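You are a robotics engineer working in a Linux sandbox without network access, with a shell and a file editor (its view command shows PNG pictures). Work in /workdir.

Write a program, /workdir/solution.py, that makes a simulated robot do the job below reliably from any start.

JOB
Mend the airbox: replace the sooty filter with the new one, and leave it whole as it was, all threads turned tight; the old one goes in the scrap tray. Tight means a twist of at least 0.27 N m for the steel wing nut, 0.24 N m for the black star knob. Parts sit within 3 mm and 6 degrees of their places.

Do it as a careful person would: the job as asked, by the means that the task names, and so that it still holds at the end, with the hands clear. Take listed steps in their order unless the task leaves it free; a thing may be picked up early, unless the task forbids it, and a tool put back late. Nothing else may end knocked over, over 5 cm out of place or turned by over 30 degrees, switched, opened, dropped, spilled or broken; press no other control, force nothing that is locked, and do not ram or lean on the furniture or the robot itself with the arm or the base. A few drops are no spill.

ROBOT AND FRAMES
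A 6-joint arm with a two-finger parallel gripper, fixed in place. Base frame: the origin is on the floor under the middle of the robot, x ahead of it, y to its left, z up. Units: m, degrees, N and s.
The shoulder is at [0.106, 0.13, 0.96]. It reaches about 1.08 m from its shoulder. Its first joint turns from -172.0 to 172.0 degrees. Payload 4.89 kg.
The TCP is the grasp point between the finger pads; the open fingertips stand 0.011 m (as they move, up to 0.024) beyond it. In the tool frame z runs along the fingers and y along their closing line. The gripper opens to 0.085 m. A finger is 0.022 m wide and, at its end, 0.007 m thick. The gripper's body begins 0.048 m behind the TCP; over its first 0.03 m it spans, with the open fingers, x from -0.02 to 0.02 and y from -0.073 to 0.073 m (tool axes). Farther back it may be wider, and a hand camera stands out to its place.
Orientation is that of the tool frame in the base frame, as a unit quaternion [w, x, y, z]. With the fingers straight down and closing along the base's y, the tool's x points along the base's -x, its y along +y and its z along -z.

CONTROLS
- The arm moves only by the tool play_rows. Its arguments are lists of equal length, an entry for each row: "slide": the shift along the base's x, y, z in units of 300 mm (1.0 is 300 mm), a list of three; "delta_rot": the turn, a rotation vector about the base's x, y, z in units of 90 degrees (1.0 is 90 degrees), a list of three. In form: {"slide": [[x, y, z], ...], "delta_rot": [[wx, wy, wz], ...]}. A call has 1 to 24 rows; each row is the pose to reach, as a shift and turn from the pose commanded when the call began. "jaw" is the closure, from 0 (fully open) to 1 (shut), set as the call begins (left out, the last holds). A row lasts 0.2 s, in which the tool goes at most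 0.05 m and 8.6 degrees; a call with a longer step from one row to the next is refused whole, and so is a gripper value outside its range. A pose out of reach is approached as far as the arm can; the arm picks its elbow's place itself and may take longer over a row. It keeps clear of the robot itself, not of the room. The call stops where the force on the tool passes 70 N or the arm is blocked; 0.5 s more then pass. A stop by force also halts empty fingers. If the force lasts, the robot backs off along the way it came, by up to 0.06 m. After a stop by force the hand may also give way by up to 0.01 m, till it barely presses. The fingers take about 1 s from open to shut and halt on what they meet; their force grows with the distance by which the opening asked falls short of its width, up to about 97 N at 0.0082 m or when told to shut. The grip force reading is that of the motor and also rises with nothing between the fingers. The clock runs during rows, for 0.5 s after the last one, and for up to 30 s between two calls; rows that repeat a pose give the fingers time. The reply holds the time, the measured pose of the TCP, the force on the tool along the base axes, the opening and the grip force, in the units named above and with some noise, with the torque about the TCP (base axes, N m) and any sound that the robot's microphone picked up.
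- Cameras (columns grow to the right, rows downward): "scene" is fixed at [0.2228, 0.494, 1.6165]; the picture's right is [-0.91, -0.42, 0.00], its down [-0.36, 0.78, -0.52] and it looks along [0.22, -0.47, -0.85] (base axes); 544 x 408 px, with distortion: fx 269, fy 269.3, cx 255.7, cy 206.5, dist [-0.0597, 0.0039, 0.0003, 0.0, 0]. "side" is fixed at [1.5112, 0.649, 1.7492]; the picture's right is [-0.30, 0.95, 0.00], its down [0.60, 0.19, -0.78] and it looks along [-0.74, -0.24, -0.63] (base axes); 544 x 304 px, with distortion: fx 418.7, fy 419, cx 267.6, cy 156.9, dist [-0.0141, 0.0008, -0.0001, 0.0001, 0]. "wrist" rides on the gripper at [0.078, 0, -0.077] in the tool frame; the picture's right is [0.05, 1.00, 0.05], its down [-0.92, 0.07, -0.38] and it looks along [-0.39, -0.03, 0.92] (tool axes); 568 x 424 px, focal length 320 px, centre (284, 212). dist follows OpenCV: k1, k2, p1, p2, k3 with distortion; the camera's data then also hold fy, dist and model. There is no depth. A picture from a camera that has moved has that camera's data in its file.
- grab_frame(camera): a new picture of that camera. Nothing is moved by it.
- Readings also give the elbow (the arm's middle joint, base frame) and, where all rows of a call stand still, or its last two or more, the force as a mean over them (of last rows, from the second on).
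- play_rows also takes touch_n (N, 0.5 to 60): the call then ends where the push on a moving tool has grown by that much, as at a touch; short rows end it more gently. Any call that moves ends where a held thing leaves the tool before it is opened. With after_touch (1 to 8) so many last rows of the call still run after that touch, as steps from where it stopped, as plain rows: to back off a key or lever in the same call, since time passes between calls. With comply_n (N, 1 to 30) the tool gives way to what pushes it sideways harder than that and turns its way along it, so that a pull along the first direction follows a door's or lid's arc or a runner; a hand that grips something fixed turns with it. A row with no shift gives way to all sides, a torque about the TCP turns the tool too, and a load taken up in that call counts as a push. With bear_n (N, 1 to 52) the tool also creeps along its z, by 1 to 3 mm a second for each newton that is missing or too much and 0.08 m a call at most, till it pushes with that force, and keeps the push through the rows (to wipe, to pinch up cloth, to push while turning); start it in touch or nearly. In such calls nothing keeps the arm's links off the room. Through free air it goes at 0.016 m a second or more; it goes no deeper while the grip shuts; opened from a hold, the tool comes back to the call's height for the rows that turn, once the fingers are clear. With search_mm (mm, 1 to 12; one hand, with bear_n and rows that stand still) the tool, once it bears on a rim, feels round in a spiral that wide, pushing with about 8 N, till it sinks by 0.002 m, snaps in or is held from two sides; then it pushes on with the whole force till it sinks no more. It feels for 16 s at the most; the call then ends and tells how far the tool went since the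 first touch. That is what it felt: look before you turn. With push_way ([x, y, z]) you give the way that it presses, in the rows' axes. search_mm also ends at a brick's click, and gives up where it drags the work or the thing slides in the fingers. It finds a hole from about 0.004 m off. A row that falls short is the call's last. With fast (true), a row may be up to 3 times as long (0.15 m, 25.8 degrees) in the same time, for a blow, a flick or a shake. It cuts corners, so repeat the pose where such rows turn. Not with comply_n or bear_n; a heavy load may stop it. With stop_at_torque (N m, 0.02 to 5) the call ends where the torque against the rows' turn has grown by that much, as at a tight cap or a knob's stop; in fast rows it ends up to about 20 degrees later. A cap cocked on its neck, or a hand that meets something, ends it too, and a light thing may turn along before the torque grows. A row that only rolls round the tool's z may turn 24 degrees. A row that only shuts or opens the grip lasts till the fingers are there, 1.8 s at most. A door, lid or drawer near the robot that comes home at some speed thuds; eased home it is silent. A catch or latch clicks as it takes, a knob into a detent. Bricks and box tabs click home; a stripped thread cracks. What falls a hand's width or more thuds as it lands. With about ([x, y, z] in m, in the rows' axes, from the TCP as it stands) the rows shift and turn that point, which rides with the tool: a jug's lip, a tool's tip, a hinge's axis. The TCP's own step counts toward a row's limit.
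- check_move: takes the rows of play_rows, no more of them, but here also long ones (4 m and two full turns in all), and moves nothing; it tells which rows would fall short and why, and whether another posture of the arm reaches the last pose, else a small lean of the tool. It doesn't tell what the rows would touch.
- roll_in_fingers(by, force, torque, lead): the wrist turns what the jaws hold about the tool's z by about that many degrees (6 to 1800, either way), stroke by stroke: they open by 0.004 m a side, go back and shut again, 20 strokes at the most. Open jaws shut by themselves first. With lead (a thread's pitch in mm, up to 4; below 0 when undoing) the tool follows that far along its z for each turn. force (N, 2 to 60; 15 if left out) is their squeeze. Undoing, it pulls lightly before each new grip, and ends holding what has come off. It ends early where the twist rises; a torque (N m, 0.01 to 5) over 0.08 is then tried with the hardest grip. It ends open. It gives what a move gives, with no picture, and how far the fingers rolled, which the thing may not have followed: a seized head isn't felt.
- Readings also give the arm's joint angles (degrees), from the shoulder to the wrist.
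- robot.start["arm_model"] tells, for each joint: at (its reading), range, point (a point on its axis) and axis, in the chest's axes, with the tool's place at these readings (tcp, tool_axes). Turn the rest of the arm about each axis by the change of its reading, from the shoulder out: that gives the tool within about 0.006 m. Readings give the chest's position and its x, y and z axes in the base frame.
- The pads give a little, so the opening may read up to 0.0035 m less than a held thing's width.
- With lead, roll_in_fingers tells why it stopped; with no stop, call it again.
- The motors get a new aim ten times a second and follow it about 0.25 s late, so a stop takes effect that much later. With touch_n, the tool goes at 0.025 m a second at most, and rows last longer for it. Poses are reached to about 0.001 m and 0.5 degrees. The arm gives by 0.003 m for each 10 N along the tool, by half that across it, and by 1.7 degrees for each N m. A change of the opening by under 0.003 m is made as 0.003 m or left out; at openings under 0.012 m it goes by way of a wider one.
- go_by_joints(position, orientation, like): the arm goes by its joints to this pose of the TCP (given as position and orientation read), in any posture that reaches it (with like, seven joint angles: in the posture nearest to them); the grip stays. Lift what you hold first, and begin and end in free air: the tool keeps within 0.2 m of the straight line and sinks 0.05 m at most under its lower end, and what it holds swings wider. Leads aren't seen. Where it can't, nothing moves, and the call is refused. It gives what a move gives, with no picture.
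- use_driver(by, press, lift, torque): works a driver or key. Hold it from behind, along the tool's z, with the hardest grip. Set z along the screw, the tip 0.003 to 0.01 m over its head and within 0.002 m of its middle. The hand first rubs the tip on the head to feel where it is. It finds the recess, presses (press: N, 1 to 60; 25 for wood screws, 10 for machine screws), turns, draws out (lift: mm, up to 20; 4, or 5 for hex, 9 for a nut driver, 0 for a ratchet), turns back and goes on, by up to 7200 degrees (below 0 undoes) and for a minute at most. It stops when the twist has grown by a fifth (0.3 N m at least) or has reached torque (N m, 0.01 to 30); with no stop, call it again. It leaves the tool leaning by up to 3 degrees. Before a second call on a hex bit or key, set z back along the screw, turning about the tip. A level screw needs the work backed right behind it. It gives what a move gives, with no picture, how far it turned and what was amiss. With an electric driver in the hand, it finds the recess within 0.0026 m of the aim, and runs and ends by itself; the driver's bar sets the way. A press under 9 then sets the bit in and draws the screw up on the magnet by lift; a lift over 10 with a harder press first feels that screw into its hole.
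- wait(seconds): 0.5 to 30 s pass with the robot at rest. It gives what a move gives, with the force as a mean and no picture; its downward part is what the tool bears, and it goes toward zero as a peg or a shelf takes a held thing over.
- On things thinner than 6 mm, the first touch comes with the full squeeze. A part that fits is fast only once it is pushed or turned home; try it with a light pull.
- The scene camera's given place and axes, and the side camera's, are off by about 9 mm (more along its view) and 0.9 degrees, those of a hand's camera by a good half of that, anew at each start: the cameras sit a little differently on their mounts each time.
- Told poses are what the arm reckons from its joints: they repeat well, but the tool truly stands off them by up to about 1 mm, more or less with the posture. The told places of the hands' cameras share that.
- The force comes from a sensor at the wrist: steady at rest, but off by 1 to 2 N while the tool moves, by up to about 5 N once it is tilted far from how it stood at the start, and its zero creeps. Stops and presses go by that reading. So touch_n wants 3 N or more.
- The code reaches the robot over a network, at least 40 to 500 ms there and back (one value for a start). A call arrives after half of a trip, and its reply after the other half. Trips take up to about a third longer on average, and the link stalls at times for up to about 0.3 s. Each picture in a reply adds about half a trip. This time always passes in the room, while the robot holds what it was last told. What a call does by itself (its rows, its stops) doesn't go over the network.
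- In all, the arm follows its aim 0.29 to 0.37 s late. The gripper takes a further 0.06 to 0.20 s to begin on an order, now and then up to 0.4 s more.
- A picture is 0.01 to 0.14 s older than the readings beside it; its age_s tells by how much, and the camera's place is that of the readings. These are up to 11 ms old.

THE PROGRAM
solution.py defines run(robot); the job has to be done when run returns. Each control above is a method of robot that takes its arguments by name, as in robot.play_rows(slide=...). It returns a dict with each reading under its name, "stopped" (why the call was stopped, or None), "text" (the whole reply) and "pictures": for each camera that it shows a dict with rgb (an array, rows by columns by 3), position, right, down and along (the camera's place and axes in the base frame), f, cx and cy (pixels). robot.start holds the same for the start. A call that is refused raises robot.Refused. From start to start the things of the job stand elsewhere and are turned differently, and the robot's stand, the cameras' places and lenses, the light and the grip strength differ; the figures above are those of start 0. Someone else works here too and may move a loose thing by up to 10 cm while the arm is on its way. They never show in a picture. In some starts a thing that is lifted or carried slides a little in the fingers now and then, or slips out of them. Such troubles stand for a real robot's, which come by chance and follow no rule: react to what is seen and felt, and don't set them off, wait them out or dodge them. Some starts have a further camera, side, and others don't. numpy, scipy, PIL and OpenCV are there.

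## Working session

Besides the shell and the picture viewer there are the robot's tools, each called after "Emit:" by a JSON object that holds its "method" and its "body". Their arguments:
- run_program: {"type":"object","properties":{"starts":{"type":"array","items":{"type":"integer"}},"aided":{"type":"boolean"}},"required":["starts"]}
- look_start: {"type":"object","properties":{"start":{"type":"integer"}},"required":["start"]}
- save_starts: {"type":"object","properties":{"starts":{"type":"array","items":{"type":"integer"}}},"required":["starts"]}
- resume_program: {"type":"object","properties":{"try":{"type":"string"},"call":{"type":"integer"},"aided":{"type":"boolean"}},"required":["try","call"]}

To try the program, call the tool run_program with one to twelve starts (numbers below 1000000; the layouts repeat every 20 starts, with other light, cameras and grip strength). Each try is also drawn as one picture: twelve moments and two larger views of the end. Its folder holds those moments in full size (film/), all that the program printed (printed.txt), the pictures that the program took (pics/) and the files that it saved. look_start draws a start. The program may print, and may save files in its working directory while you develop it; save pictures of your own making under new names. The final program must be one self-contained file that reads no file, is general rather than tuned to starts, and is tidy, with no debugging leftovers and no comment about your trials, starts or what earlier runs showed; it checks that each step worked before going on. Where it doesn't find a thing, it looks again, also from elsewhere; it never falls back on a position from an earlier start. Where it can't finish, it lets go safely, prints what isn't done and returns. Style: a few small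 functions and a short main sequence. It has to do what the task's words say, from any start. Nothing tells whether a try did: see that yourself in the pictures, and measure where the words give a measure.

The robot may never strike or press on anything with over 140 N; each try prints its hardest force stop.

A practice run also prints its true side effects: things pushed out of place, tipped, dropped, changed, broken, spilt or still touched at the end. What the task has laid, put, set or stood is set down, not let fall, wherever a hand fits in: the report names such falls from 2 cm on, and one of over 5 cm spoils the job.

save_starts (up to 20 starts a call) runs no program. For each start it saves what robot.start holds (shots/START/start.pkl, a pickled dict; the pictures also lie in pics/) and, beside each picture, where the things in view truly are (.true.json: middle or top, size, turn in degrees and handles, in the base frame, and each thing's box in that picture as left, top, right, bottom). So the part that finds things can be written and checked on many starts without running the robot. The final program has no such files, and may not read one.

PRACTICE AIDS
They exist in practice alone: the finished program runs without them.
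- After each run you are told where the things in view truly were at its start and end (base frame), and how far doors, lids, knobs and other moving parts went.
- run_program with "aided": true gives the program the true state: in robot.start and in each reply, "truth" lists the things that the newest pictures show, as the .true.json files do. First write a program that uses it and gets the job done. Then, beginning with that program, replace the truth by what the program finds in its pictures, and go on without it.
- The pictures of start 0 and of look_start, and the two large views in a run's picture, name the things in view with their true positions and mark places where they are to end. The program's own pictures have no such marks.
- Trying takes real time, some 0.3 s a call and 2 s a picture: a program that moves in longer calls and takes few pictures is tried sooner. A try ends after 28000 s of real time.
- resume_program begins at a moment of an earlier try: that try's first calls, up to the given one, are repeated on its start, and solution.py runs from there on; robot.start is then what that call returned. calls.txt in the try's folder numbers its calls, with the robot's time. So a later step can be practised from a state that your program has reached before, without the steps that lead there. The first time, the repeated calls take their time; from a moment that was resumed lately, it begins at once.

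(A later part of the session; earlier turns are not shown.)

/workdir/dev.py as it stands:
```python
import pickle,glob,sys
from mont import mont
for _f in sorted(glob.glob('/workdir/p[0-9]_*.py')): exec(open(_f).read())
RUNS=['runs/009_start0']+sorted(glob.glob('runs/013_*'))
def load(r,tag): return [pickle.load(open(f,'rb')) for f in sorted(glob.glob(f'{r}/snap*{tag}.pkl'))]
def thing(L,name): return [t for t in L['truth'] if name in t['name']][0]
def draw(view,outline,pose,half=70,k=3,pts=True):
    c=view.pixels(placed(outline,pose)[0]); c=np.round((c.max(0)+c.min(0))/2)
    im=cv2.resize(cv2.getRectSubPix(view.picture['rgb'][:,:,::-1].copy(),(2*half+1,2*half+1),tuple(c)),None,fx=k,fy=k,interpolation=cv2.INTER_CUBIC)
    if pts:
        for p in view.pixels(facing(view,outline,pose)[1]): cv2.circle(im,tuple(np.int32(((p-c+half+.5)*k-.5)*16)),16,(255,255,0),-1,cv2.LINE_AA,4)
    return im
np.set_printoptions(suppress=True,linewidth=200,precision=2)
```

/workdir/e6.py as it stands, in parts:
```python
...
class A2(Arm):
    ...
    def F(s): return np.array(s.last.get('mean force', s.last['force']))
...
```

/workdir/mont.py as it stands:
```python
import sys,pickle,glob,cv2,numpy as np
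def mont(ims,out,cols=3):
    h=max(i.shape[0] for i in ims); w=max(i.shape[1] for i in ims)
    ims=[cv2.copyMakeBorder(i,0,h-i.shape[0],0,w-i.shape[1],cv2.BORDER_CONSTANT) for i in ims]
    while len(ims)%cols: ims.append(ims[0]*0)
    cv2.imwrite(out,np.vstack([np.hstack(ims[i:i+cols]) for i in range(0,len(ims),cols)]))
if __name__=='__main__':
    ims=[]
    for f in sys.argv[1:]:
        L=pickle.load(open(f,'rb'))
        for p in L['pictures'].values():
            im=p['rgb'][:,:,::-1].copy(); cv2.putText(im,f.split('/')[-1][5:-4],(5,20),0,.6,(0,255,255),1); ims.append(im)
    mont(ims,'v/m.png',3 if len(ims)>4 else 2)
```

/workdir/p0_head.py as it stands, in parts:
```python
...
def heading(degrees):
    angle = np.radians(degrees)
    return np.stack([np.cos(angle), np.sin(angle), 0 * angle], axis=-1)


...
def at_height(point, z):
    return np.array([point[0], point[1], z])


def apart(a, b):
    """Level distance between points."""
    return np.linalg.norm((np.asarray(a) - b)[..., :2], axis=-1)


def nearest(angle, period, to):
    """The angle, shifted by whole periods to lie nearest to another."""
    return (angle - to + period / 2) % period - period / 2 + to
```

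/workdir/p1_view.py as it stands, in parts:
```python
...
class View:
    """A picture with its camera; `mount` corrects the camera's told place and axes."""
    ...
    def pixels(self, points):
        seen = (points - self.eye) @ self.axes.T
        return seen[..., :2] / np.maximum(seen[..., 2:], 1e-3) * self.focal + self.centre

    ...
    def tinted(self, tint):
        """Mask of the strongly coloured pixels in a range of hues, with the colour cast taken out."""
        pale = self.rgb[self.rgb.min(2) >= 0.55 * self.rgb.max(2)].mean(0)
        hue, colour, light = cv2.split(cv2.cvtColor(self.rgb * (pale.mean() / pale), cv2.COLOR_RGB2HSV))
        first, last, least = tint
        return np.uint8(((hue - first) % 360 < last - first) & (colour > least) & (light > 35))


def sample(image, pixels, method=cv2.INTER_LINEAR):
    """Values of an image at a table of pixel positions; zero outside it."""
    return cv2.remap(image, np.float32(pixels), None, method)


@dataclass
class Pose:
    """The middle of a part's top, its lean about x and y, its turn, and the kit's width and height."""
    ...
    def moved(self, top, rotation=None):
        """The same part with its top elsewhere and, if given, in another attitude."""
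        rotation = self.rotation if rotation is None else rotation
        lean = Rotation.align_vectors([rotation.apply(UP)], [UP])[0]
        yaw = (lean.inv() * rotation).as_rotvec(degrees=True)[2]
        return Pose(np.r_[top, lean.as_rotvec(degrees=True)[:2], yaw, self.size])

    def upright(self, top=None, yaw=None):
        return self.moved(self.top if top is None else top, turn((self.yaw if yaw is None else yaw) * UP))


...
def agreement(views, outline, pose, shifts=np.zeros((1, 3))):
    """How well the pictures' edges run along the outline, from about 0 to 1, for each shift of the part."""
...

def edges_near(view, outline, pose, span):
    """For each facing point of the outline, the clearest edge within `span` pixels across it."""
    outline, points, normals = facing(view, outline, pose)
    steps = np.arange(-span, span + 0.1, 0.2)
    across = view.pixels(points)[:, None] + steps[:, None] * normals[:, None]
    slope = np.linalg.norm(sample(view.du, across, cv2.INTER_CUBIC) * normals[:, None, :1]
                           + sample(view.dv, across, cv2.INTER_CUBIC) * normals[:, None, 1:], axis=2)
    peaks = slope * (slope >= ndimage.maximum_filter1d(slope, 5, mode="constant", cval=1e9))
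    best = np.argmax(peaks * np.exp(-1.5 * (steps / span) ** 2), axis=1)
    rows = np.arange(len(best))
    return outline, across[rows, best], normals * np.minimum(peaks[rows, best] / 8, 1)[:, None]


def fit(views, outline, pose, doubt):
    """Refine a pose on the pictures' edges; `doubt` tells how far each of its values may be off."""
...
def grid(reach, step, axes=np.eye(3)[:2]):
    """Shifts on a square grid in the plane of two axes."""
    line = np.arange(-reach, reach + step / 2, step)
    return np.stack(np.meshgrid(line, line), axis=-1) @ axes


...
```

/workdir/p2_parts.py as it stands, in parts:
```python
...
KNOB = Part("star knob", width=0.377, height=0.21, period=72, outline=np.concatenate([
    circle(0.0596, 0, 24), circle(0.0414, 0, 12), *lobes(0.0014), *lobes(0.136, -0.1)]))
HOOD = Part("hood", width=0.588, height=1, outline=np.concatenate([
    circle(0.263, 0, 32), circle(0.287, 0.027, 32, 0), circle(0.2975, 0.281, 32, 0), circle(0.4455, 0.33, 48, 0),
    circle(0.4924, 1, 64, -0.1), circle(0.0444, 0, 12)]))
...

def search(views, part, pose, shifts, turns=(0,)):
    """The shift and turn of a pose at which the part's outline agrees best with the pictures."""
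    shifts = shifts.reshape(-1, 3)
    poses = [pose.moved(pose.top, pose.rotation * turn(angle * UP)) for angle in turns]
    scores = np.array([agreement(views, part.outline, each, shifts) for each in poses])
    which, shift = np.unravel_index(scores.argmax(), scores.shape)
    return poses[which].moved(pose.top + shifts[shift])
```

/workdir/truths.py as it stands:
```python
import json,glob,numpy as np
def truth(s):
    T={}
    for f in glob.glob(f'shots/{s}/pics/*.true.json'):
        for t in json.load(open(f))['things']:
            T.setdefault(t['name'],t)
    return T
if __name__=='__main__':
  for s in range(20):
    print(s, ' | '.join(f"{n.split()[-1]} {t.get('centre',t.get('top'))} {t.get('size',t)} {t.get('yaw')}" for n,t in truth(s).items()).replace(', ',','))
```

```bash
cd /workdir && cat > t8.py <<'E'
from dev import *
from truths import truth
def stats(v,T):
    pale=v.rgb[v.rgb.min(2) >= 0.55 * v.rgb.max(2)].mean(0); hsv=cv2.cvtColor(v.rgb * (pale.mean() / pale), cv2.COLOR_RGB2HSV); out=[]
    Hd=T['yellow airbox hood']; D,H=Hd['size'][1:]; F=T['new filter']
    for c,r in ((np.r_[Hd['centre'][:2],Hd['foot_top_z'][1]-.3*H],.36*D),(np.r_[F['centre'][:2],F['foot_top_z'][1]],.012),(np.array(T['scrap']['top'])+[0,0,.01],.02)):
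        u=v.pixels(c+r*heading(np.arange(0,360,15)))
        out.append(np.median(sample(hsv,u[None],cv2.INTER_NEAREST)[0],0))
    return np.concatenate(out)
M=pickle.load(open('mounts.pkl','rb'))
for r in RUNS:
    for L in load(r,'01_survey')+load(r,'04_cal'): print(r[5:].ljust(12),stats(View(L['pictures']['wrist'],M[r][0]),{t['name']:t for t in L['truth']}))
YELLOW=(28,68,.5);GREEN=(90,170,.22)
def blobs(view,tint):
    mask=cv2.morphologyEx(view.tinted(tint),cv2.MORPH_CLOSE,np.ones((3,3)))
    hulls=[cv2.convexHull(c)[:,0] for c in cv2.findContours(mask,cv2.RETR_EXTERNAL,cv2.CHAIN_APPROX_SIMPLE)[0] if cv2.contourArea(c)>40]
    return hulls
ims=[]
for s in range(20):
    S=pickle.load(open(f'shots/{s}/start.pkl','rb')); v=View(S['pictures']['scene']); im=v.picture['rgb'][:,:,::-1].copy()
    im[v.tinted(YELLOW)>0]=(0,255,255); im[v.tinted(GREEN)>0]=(0,255,0); ims.append(cv2.resize(im,(380,285),interpolation=cv2.INTER_AREA))
mont(ims,'v/m.png',5)
E
python3 t8.py
```

```text
009_start0   [ 51.26   0.67 170.86  21.92   0.7  219.03 151.2    0.27 138.57]
009_start0   [ 49.99   0.74 145.08  21.48   0.74 206.28 147.9    0.26 128.62]
013_start1   [ 41.37   0.6  174.85   6.84   0.59 218.61 137.62   0.26 127.31]
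013_start1   [ 40.61   0.68 161.07   6.6    0.58 234.35 136.     0.25 133.48]
013_start13  [ 44.84   0.6  179.37  11.89   0.59 230.5  137.89   0.25 142.21]
013_start13  [ 43.57   0.63 174.59  11.62   0.58 237.87 134.94   0.25 145.7 ]
013_start18  [ 41.68   0.63 210.44   8.4    0.53 239.02 123.15   0.22 157.5 ]
013_start18  [ 40.68   0.72 167.61   8.27   0.53 229.37 119.89   0.23 149.27]
013_start19  [ 43.31   0.68 149.86   8.84   0.66 194.23 136.75   0.3  114.38]
013_start19  [ 41.7    0.71 145.53   8.48   0.65 218.8  136.25   0.26 129.79]
013_start2   [ 40.01   0.5  222.28 359.02   0.41 242.57 126.59   0.25 162.27]
013_start2   [ 37.81   0.58 196.16 358.87   0.43 243.38 124.98   0.25 156.84]
013_start6   [ 51.27   0.77 205.95  25.91   0.78 241.31 149.12   0.28 160.77]
013_start6   [ 50.74   0.82 210.27  26.67   0.7  243.8  147.74   0.28 171.86]
```

View /workdir/v/m.png

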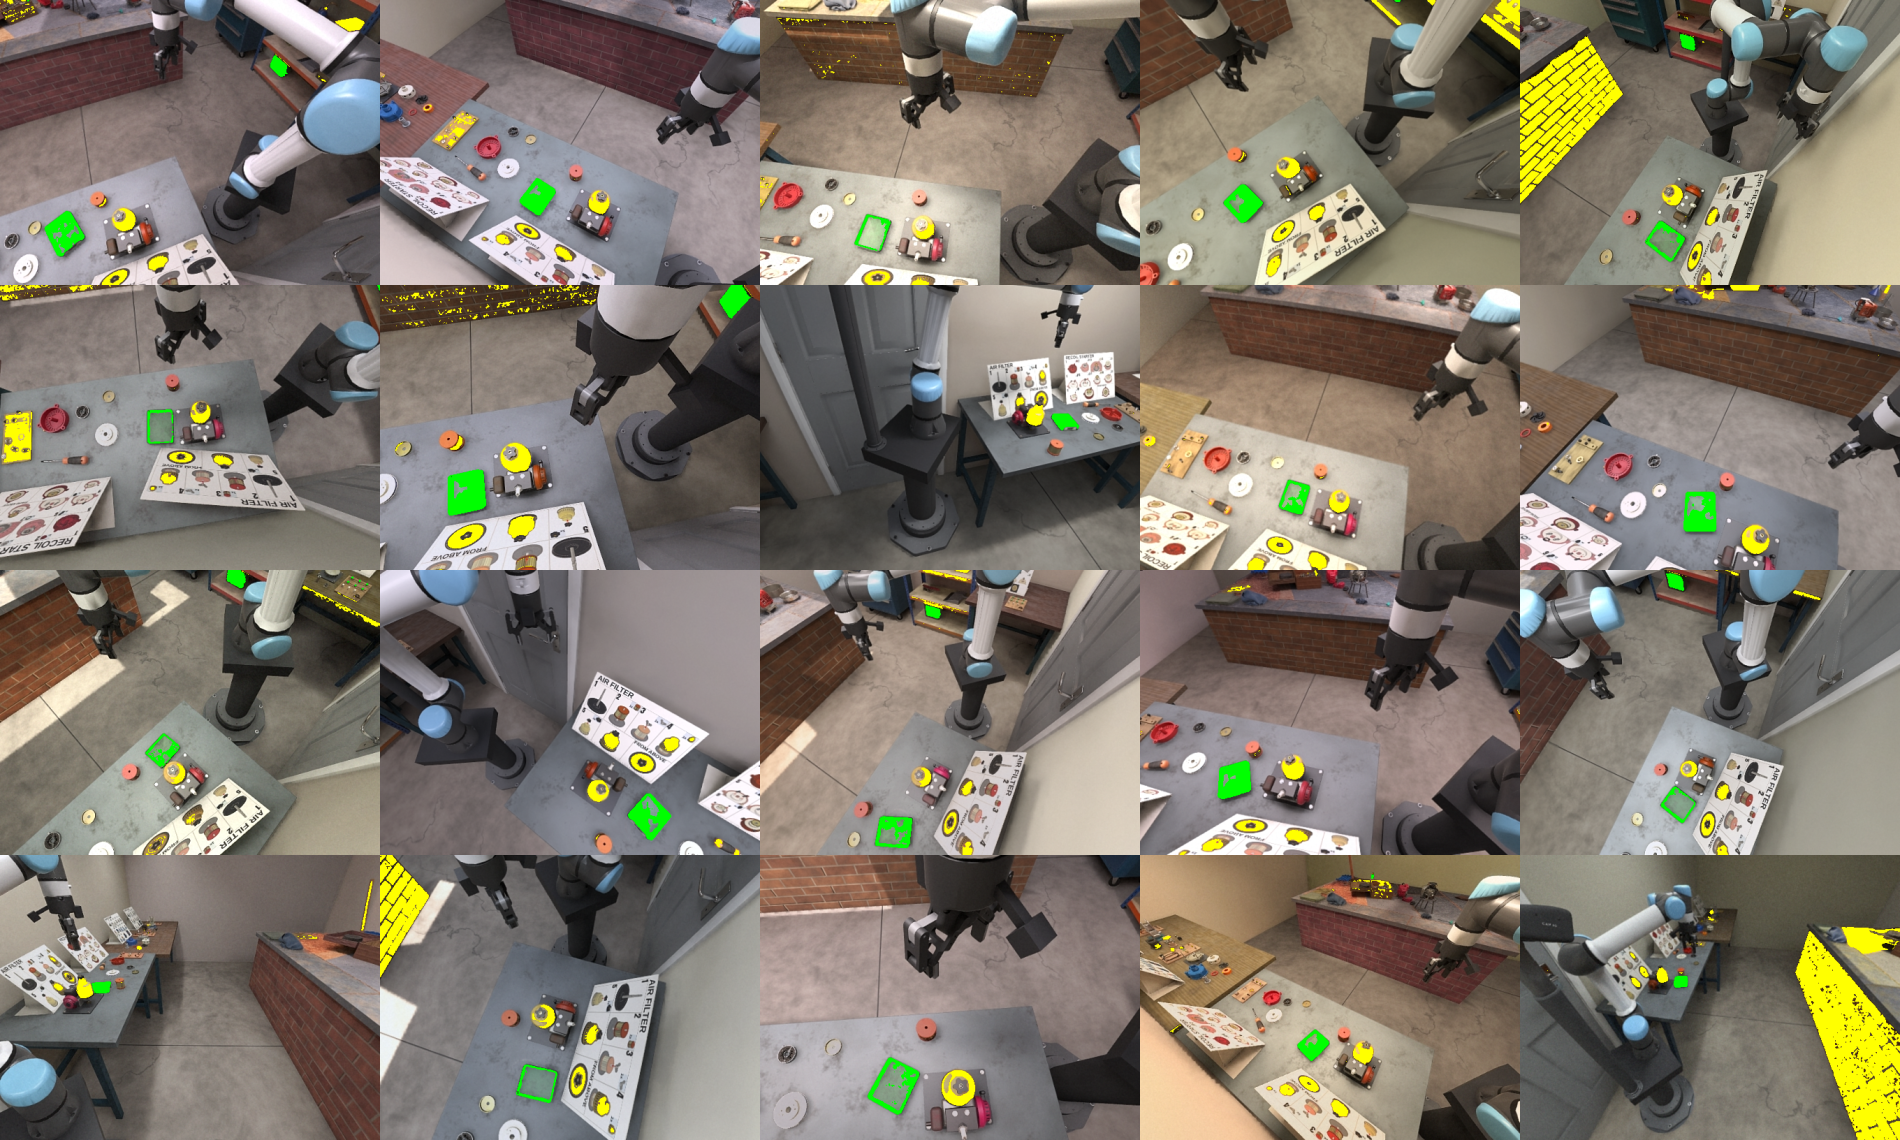

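```bash
cd /workdir && python3 - <<'E'
s=open('p1_view.py').read()
s=s.replace('''        return np.uint8(((hue - first) % 360 < last - first) & (colour > least) & (light > 35))
''','''        return np.uint8(((hue - first) % 360 < last - first) & (colour > least) & (light > 35))

    def patches(self, tint):
        """Convex hulls of the patches of one tint, the largest first."""
        mask = cv2.morphologyEx(self.tinted(tint), cv2.MORPH_OPEN, np.ones((2, 2)))
        contours = cv2.findContours(mask, cv2.RETR_EXTERNAL, cv2.CHAIN_APPROX_SIMPLE)[0]
        hulls = [cv2.convexHull(contour)[:, 0] for contour in contours if cv2.contourArea(contour) > 40]
        return sorted(hulls, key=cv2.contourArea, reverse=True)
''')
s=s.replace('''def edges_near(''','''def search(views, outline, poses, shifts):
    """Of several poses, each tried at all shifts, the one that agrees best with the pictures."""
    shifts = shifts.reshape(-1, 3)
    scores = np.array([agreement(views, outline, pose, shifts) for pose in poses])
    which, shift = np.unravel_index(scores.argmax(), scores.shape)
    return poses[which].moved(poses[which].top + shifts[shift])


def edges_near(''')
open('p1_view.py','w').write(s)
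s=open('p2_parts.py').read()
s=s[:s.index("\n\ndef search")]+'''AIRBOX = np.concatenate([KNOB.outline[:36], HOOD.outline[32:-12] - [KNOB.height * UP, 0 * UP, 0 * UP]])
USUAL_SIZE = 0.08
YELLOW, GREEN, ORANGE = (31, 68, 0.42), (90, 175, 0.2), (-20, 38, 0.3)
'''
open('p2_parts.py','w').write(s)
E
cat > t9.py <<'E'
from dev import *
from truths import truth
import time
def hood_like(view):
    """Rough places of the yellow patches that could be the hood, judged by their size; the likeliest first."""
    found=[]
    for hull in view.patches(YELLOW):
        middle,sides,_=cv2.minAreaRect(hull)
        ray=view.ray(middle)
        place=view.eye+ray*USUAL_SIZE*view.focal*math.sqrt(np.linalg.norm(ray)*0.85/cv2.contourArea(hull))
        inside,around=(np.median(sample(view.rgb,[middle+share*(hull-middle)])[0],axis=0) for share in (.75,1.4))
        if min(sides)>.5*max(sides) and np.linalg.norm(place-[.06,0,.96])<1.15: found.append((inside[0]-around[0],place,inside,around))
    return sorted(found,key=lambda f:-f[0])
for s in range(20):
    S=pickle.load(open(f'shots/{s}/start.pkl','rb'))
    for c in ('scene',):
        if c in S['pictures']: print(s,c,[(int(f[0]),np.round(f[1]-truth(s)['yellow airbox hood']['centre'],2).tolist()) for f in hood_like(View(S['pictures'][c]))])
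for r in RUNS:
    for L in load(r,'01_survey')+load(r,'02_survey')+load(r,'04_cal'):
        v=View(L['pictures']['wrist']); out=[]; t0=time.time()
        for c,place,_,_ in hood_like(v)[:3]:
            G=[Pose(np.r_[v.eye+far*(place-v.eye)+.7*h*UP,0,0,0,USUAL_SIZE,h]) for far,h in product(np.geomspace(.8,1.25,9),USUAL_SIZE*np.linspace(.85,1.25,5))]
            p=fit([v],AIRBOX,search([v],AIRBOX,G,grid(.02,.001)),[.01,.01,.01,0,0,0,0,.005])
            K=thing(L,'knob'); D=thing(L,'hood')['size'][1]
            out.append((int(c),round(float(agreement([v],AIRBOX,p)[0]),2),np.int32((v.eye+(p.top-v.eye)*D/.08-np.r_[K['centre'][:2],K['foot_top_z'][1]])*1000).tolist()))
        print(r[9:],out,round(time.time()-t0,1))
E
python3 t9.py
```

```text
0 scene [(18, [-0.01, 0.01, -0.05]), (-39, [0.02, 0.26, -0.5]), (-99, [-0.16, 0.1, -0.48])]
1 scene [(9, [0.04, -0.02, -0.12])]
2 scene [(17, [0.05, -0.02, -0.3]), (-32, [0.08, 0.27, -0.43])]
3 scene [(4, [0.0, -0.02, -0.02]), (1, [-0.56, -0.41, 0.33]), (-105, [-0.09, 0.16, -0.43])]
4 scene [(17, [-0.01, 0.0, -0.01]), (-79, [-0.14, 0.12, -0.51])]
5 scene [(28, [0.25, 0.4, 0.25]), (16, [-0.01, 0.01, -0.02]), (-72, [-0.06, 0.37, -0.52]), (-78, [-0.25, 0.06, -0.44])]
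6 scene [(13, [-0.0, -0.0, -0.01]), (-83, [-0.12, 0.17, -0.28])]
7 scene []
8 scene [(22, [0.02, -0.03, -0.16]), (-54, [0.03, 0.28, -0.39]), (-82, [-0.12, 0.15, -0.55])]
9 scene [(55, [-0.01, 0.0, -0.04])]
10 scene [(48, [0.0, 0.0, -0.09])]
11 scene [(111, [0.0, 0.02, -0.05]), (-91, [-0.09, 0.23, -0.05]), (-105, [-0.24, 0.14, -0.15])]
12 scene [(14, [0.01, -0.01, -0.24]), (-55, [-0.05, 0.24, -0.32]), (-63, [-0.22, 0.11, -0.54])]
13 scene [(-8, [0.04, -0.01, -0.11]), (-74, [-0.07, 0.12, -0.6])]
14 scene [(42, [0.03, -0.02, -0.2]), (-78, [0.03, 0.27, -0.3]), (-89, [-0.11, 0.17, -0.44])]
15 scene [(53, [-0.01, -0.13, 0.05])]
16 scene [(41, [-0.0, 0.01, 0.03]), (-70, [-0.0, 0.28, -0.16]), (-75, [-0.17, 0.13, -0.31])]
17 scene [(46, [-0.0, 0.0, -0.01])]
18 scene [(-33, [-0.02, 0.02, -0.01]), (-60, [-0.14, 0.16, -0.46])]
19 scene [(79, [-0.01, -1.23, 0.24]), (46, [-0.04, -0.15, 0.09]), (3, [0.2, -1.05, 0.24]), (1, [0.33, -1.02, 0.33]), (-4, [0.2, -0.92, 0.38])]
start0 [(2, 0.79, [0, 2, -6]), (-69, 0.45, [-61, 245, -169]), (-87, 0.31, [-196, 87, -55])] 1.2
start0 [(28, 0.81, [-4, 0, -4]), (-67, 0.35, [-87, 251, -147]), (-82, 0.43, [-186, 57, -18])] 1.1
start0 [(28, 0.82, [-2, -2, -1]), (-48, 0.38, [-177, 53, -13]), (-65, 0.44, [-78, 187, -85])] 1.0
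start1 [(14, 0.81, [4, -5, -5]), (-66, 0.39, [52, 358, -195]), (-87, 0.25, [-98, 258, -214])] 1.1
start1 [(86, 0.83, [3, -6, -7]), (-96, 0.39, [-116, 228, -126])] 0.7
start1 [(33, 0.81, [1, -5, -4]), (-89, 0.48, [-139, 230, -127])] 0.6
start13 [(12, 0.82, [-3, -3, -2]), (-79, 0.5, [-47, 260, -182]), (-100, 0.33, [-183, 102, -48])] 1.1
start13 [(76, 0.84, [-3, -5, -1]), (-81, 0.46, [-74, 311, -207]), (-101, 0.35, [-209, 162, -152])] 1.1
start13 [(60, 0.87, [-2, -2, 1]), (-58, 0.46, [-75, 214, -106]), (-79, 0.28, [-180, 104, -60])] 1.0
start18 [(41, 0.82, [4, 2, -11]), (-57, 0.5, [19, 446, -314]), (-83, 0.41, [-169, 257, -168])] 1.1
start18 [(85, 0.85, [3, 1, -9]), (-43, 0.42, [-32, 396, -217]), (-97, 0.46, [-170, 210, -101])] 1.1
start18 [(35, 0.85, [2, 2, -9]), (-44, 0.41, [-39, 342, -167]), (-81, 0.35, [-177, 194, -59])] 1.0
start19 [(35, 0.77, [4, 0, 1]), (-54, 0.43, [-54, 268, -142]), (-70, 0.32, [-191, 128, -63])] 1.1
start19 [(48, 0.78, [5, -2, 5]), (-56, 0.45, [-76, 330, -197]), (-76, 0.47, [-208, 145, -79])] 1.1
start19 [(61, 0.81, [5, 0, -2]), (-60, 0.4, [-81, 266, -133]), (-64, 0.44, [-181, 103, -44])] 1.0
start2 [(52, 0.77, [0, -2, -10]), (-61, 0.48, [36, 329, -246]), (-96, 0.31, [-130, 145, -85])] 1.0
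start2 [(83, 0.81, [0, -3, -6]), (-57, 0.42, [-8, 310, -183]), (-106, 0.45, [-126, 111, -38])] 1.1
start2 [(34, 0.85, [0, -3, -5]), (-69, 0.45, [-9, 284, -160]), (-86, 0.46, [-151, 154, -84])] 0.9
start6 [(25, 0.85, [-1, -10, -9]), (-69, 0.44, [-12, 332, -200]), (-101, 0.34, [-149, 178, -133])] 1.1
start6 [(76, 0.85, [0, -10, -11]), (-99, 0.58, [-212, 270, -213])] 0.6
start6 [(55, 0.87, [0, -8, -9]), (-30, 0.48, [-356, 86, -326]), (-61, 0.41, [-52, 334, -204])] 0.9
```

```bash
cd /workdir
cat > t10.py <<'E'
from dev import *
from truths import truth
import time
for s in range(20):
    S=pickle.load(open(f'shots/{s}/start.pkl','rb')); v=View(S['pictures']['scene']); c=truth(s)['yellow airbox hood']['centre']; out=[]
    for tint,size in ((GREEN,.16),(YELLOW,.1)):
        for hull in v.patches(tint)[:4]:
            m,r=cv2.minEnclosingCircle(hull); p=v.eye+v.ray(m)*size*v.focal/(2*r)
            if np.linalg.norm(p-[0,0,.96])<1.2: out.append(round(math.degrees(math.atan2(p[1],p[0])-math.atan2(c[1],c[0]))))
        out.append('|')
    print(s,*out,end=' ;; ')
print()
M=pickle.load(open('mounts.pkl','rb')); ims=[]
for r in RUNS:
    m,p=M[r]; p=Pose(p); D,H=p.size; bench=p.top[2]-1.93*H
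    V=[View(L['pictures']['wrist'],m) for L in load(r,'cal')[:4]]
    g=grid(.11,.002); ring=(np.abs(np.linalg.norm(g,axis=2)-.08)<.025)
    out=[]
    for z in (bench,p.top[2]-.7*H):
        light=np.array([sample(v.rgb,v.pixels(at_height(p.top,z)+g)).min(2) for v in V]); light[light==0]=np.nan
        dark=-np.nanmedian(light,0); w=(dark>np.nanmedian(dark[ring]))*ring; d=g[w].mean(0)
        out.append(round(nearest(math.degrees(math.atan2(d[1],d[0]))-thing(load(r,'04_cal')[0],'hood')['yaw']-90,360,0)))
    print(r,out)
    v=View(load(r,'02_survey')[0]['pictures']['wrist'],m)
    cells=at_height(p.top,bench)+grid(.32,.002)
    flat=cv2.GaussianBlur(sample(v.rgb,v.pixels(cells)),(0,0),.8); shade=np.log(flat+8)
    tone=shade-shade.mean(2,keepdims=True); near=(np.abs(apart(cells,p.top)-.13)<.04)&((cells-p.top)@heading(thing(load(r,'04_cal')[0],'hood')['yaw']+90)<0)
    odd=np.linalg.norm(tone-np.median(tone[near],0),axis=2); step=cv2.morphologyEx(shade,cv2.MORPH_GRADIENT,np.ones((3,3))).max(2)
    im=np.uint8(flat[:,:,::-1]).copy(); ims+=[im,np.uint8(np.clip(np.dstack([odd/.1*128,0*odd,step/.2*128]),0,255))]
    im=im.copy(); im[odd>.1]=(255,0,0); im[step>.2]=(0,0,255); ims.append(im)
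mont(ims,'v/m.png',6)
E
python3 t10.py 2>&1 | grep -v -i warn
```

```text
0 0 -129 | 0 -137 14 17 | ;; 1 3 | 7 -4 11 12 | ;; 2 -2 | -6 9 -5 13 | ;; 3 -2 | 61 -3 12 16 | ;; 4 4 -132 | 9 -1 13 -98 | ;; 5 1 | 3 -1 12 23 | ;; 6 3 -127 | -1 10 13 | ;; 7 4 | -39 | ;; 8 0 | -4 12 14 | ;; 9 1 | 1 | ;; 10 -12 -145 | 20 -1 6 12 | ;; 11 0 | 1 12 23 22 | ;; 12 1 -131 | 13 -2 19 | ;; 13 4 | -4 12 13 15 | ;; 14 0 -120 | 10 -4 15 106 | ;; 15 2 | -10 13 | ;; 16 3 | -4 -1 12 19 | ;; 17 0 | 0 | ;; 18 5 | 0 21 17 17 | ;; 19 -5 | -116 -114 -100 -95 | ;; 
runs/009_start0 [11, 30]
runs/013_start1 [12, 19]
runs/013_start13 [13, 20]
runs/013_start18 [17, 19]
runs/013_start19 [11, 19]
runs/013_start2 [14, 27]
runs/013_start6 [9, 13]
```

View /workdir/v/m.png

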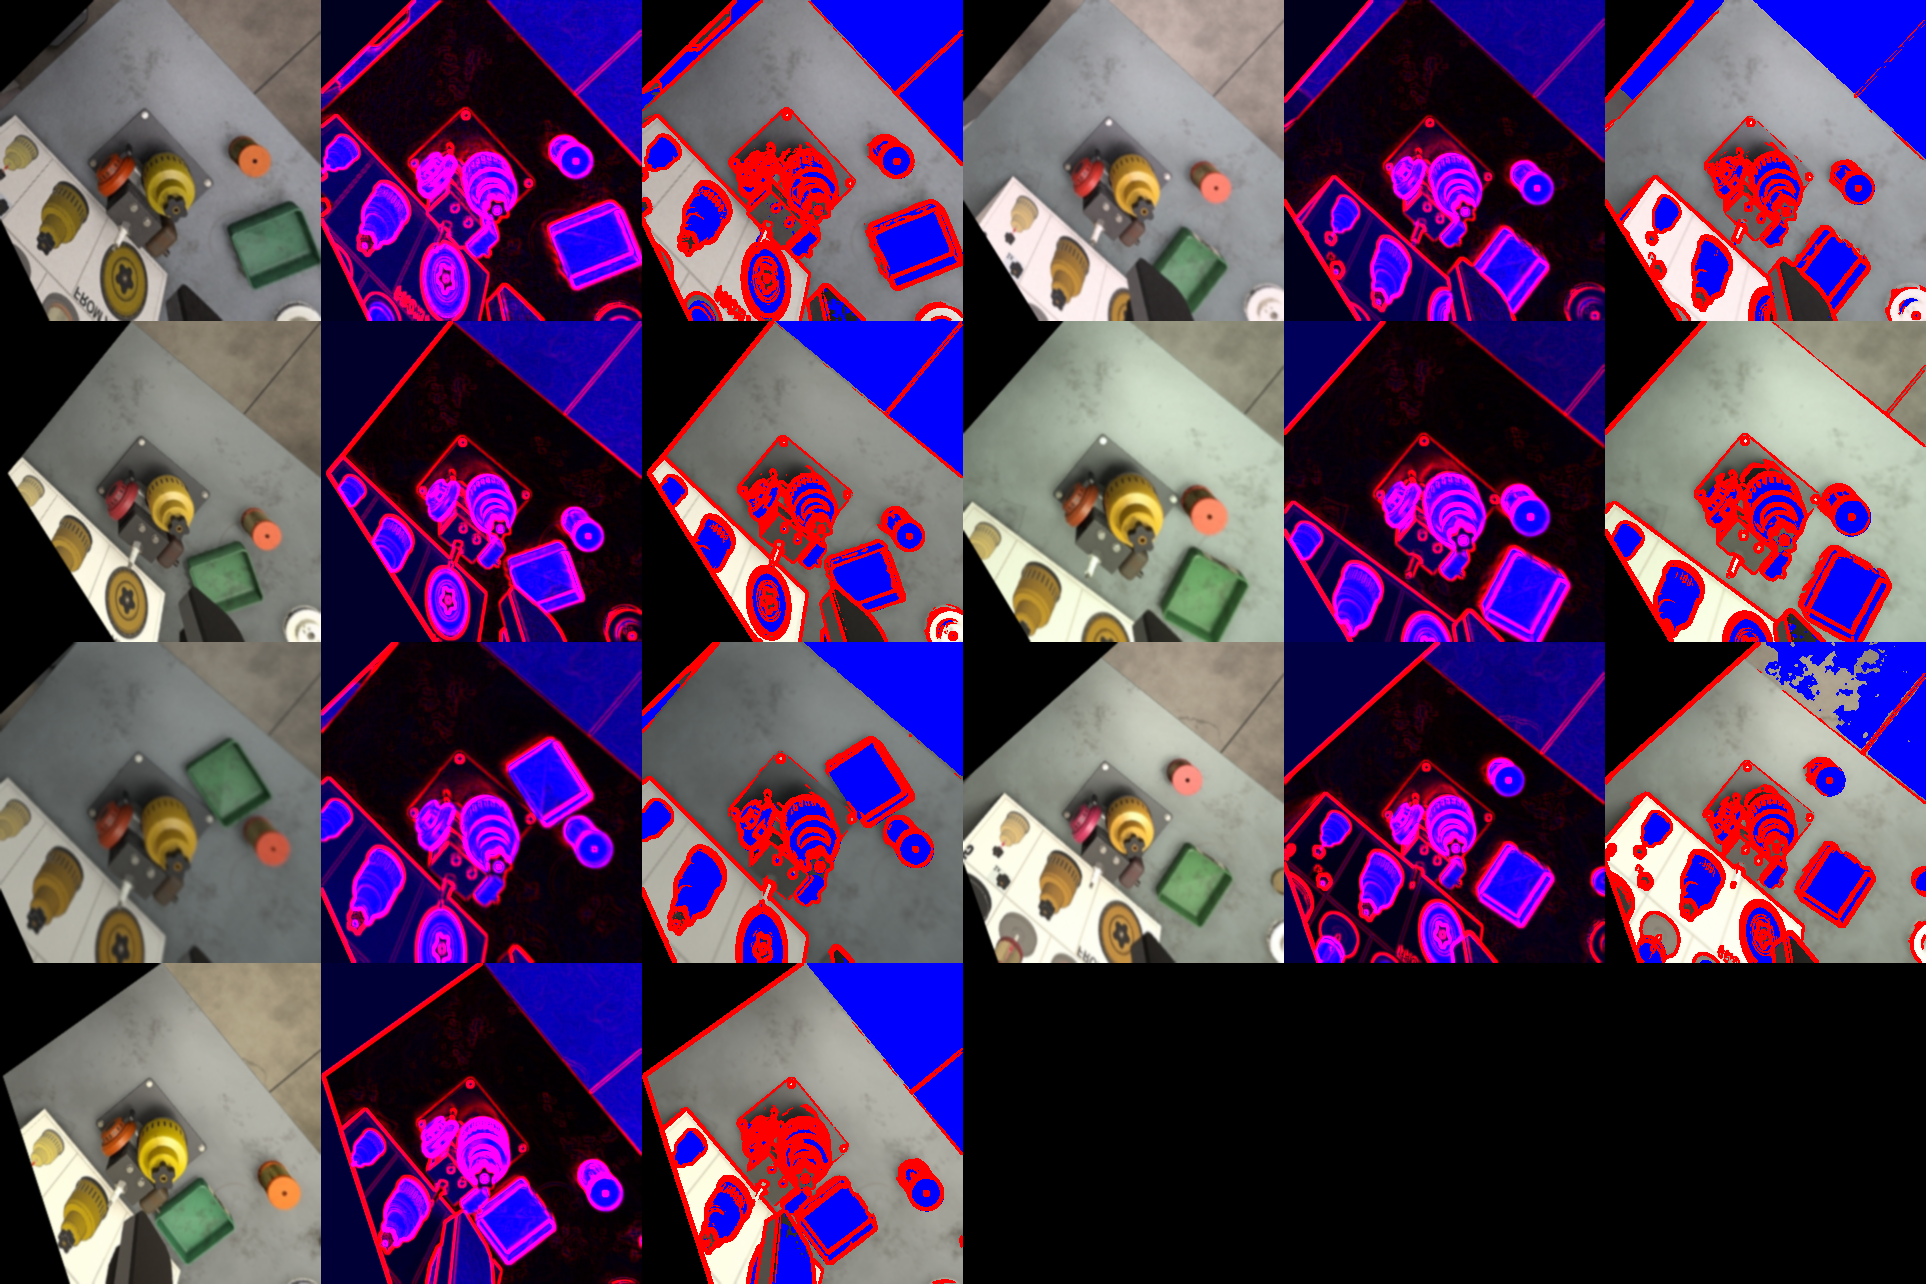

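```bash
cd /workdir
cat > t11.py <<'E'
from dev import *
import time
M=pickle.load(open('mounts.pkl','rb'))
CASES={'knob':(KNOB,['knob_far'],'hood_done','07_cal'),'hood':(HOOD,['hood_far'],'nut_done','hood_on'),'nut':(NUT,['nut_far'],'new_on','nut_on'),'new filter':(FILTER,['02_survey','filter_far'],'bare','new_on')}
for name,(part,tags,absent,present) in CASES.items():
  for r in RUNS[1:]:
    m,p=M[r]; p=Pose(p); dz=p.top[2]-thing(load(r,'04_cal')[0],'knob')['foot_top_z'][1]; print(name,r[9:],end=' ')
    yaws=np.arange(0,part.period or 1,12)
    for tag in tags:
        L=load(r,tag)[0]; v=View(L['pictures']['wrist'],m); t=thing(L,name); t0=time.time()
        top=np.r_[t['centre'][:2],t['foot_top_z'][1]+dz]
        tiles=[c for c in top+[.013,.021,0]+grid(.4,.08).reshape(-1,3) if (np.abs(v.pixels(c)-v.centre)<v.centre+30).all()]
        sh=grid(.04,.001).reshape(-1,3); best=[0,0]
        for c in tiles:
            s=np.max([agreement([v],part.outline,p.upright(c,y),sh) for y in yaws],0); near=apart(c+sh,top)<.02
            if name=='new filter' and tag=='filter_far': s[apart(c+sh,thing(L,'scrap')['top'])<.03]=0
            best=np.maximum(best,[(s*near).max(),(s*~near).max()])
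        print(best,round(time.time()-t0,1),end=' ')
    z=thing(load(r,present)[0],name)['foot_top_z'][1]+dz
    for L in load(r,absent)+load(r,present):
        v=View(L['pictures']['wrist'],m); sh=grid(.001,.0005).reshape(-1,1,3)+np.arange(-.004,.02,.0005)[:,None]*UP
        q=search([v],part.outline,[p.upright(at_height(p.top,z),y) for y in np.arange(0,part.period or 1,6)],sh); q=fit([v],part.outline,q,[.0003,.0003,.002,0,0,5,0,0])
        print('|',agreement([v],part.outline,q),round((q.top[2]-z)*1000,1),end=' ')
    print()
E
python3 t11.py
```

```text
knob start1 [0.76 0.39] 7.0 | [0.17] -0.6 | [0.88] -1.2 
knob start13 [0.8  0.41] 5.6 | [0.19] 1.3 | [0.91] 1.0 
knob start18 [0.8  0.41] 6.8 | [0.16] 0.2 | [0.88] 0.4 
knob start19 [0.73 0.5 ] 9.2 | [0.12] 16.3 | [0.88] -1.3 
knob start2 [0.8  0.49] 7.0 | [0.19] 1.7 | [0.88] 0.4 
knob start6 [0.84 0.38] 6.3 | [0.2] 2.1 | [0.86] -0.7 
hood start1 [0.89 0.38] 1.1 | [0.24] -1.4 | [0.78] -1.7 
hood start13 [0.88 0.42] 1.1 | [0.25] -4.3 | [0.8] 1.8 
hood start18 [0.9  0.44] 1.4 | [0.22] -1.5 | [0.8] 0.3 
hood start19 [0.89 0.55] 1.8 | [0.07] -5.3 | [0.77] 0.1 
hood start2 [0.89 0.43] 1.5 | [0.17] -5.0 | [0.81] 0.9 
hood start6 [0.9  0.41] 1.1 | [0.28] 0.9 | [0.84] -1.3 
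nut start1 [0.81 0.51] 12.8 | [0.19] 2.2 | [0.57] 1.4 | [0.46] 1.4 
nut start13 [0.79 0.49] 11.1 | [0.15] 5.1 | [0.54] 1.9 | [0.54] 2.4 
nut start18 [0.77 0.45] 13.4 | [0.17] 5.7 | [0.58] 2.2 | [0.5] 1.0 
nut start19 [0.74 0.56] 17.3 | [0.24] 5.2 | [0.56] 2.0 | [0.45] 0.9 
nut start2 [0.73 0.51] 13.5 | [0.15] 4.7 | [0.61] 2.4 | [0.53] -0.5 
nut start6 [0.83 0.53] 10.4 | [0.22] -4.8 | [0.52] 0.1 | [0.53] 2.2 
new filter start1 [0.87 0.52] 1.9 [0.93 0.34] 0.7 | [0.29] 8.3 | [0.82] -2.2 
new filter start13 [0.88 0.55] 1.7 [0.95 0.52] 0.6 | [0.22] -3.1 | [0.81] 1.4 
new filter start18 [0.88 0.56] 2.0 [0.94 0.46] 0.9 | [0.27] 11.7 | [0.8] 0.6 
new filter start19 [0.84 0.52] 2.2 [0.92 0.48] 1.3 | [0.21] -0.8 | [0.81] -1.1 
new filter start2 [0.87 0.63] 2.3 [0.95 0.55] 1.1 | [0.25] 1.1 | [0.82] 1.2 
new filter start6 [0.9  0.56] 2.0 [0.95 0.45] 0.6 | [0.3] 10.2 | [0.86] -0.4 
```

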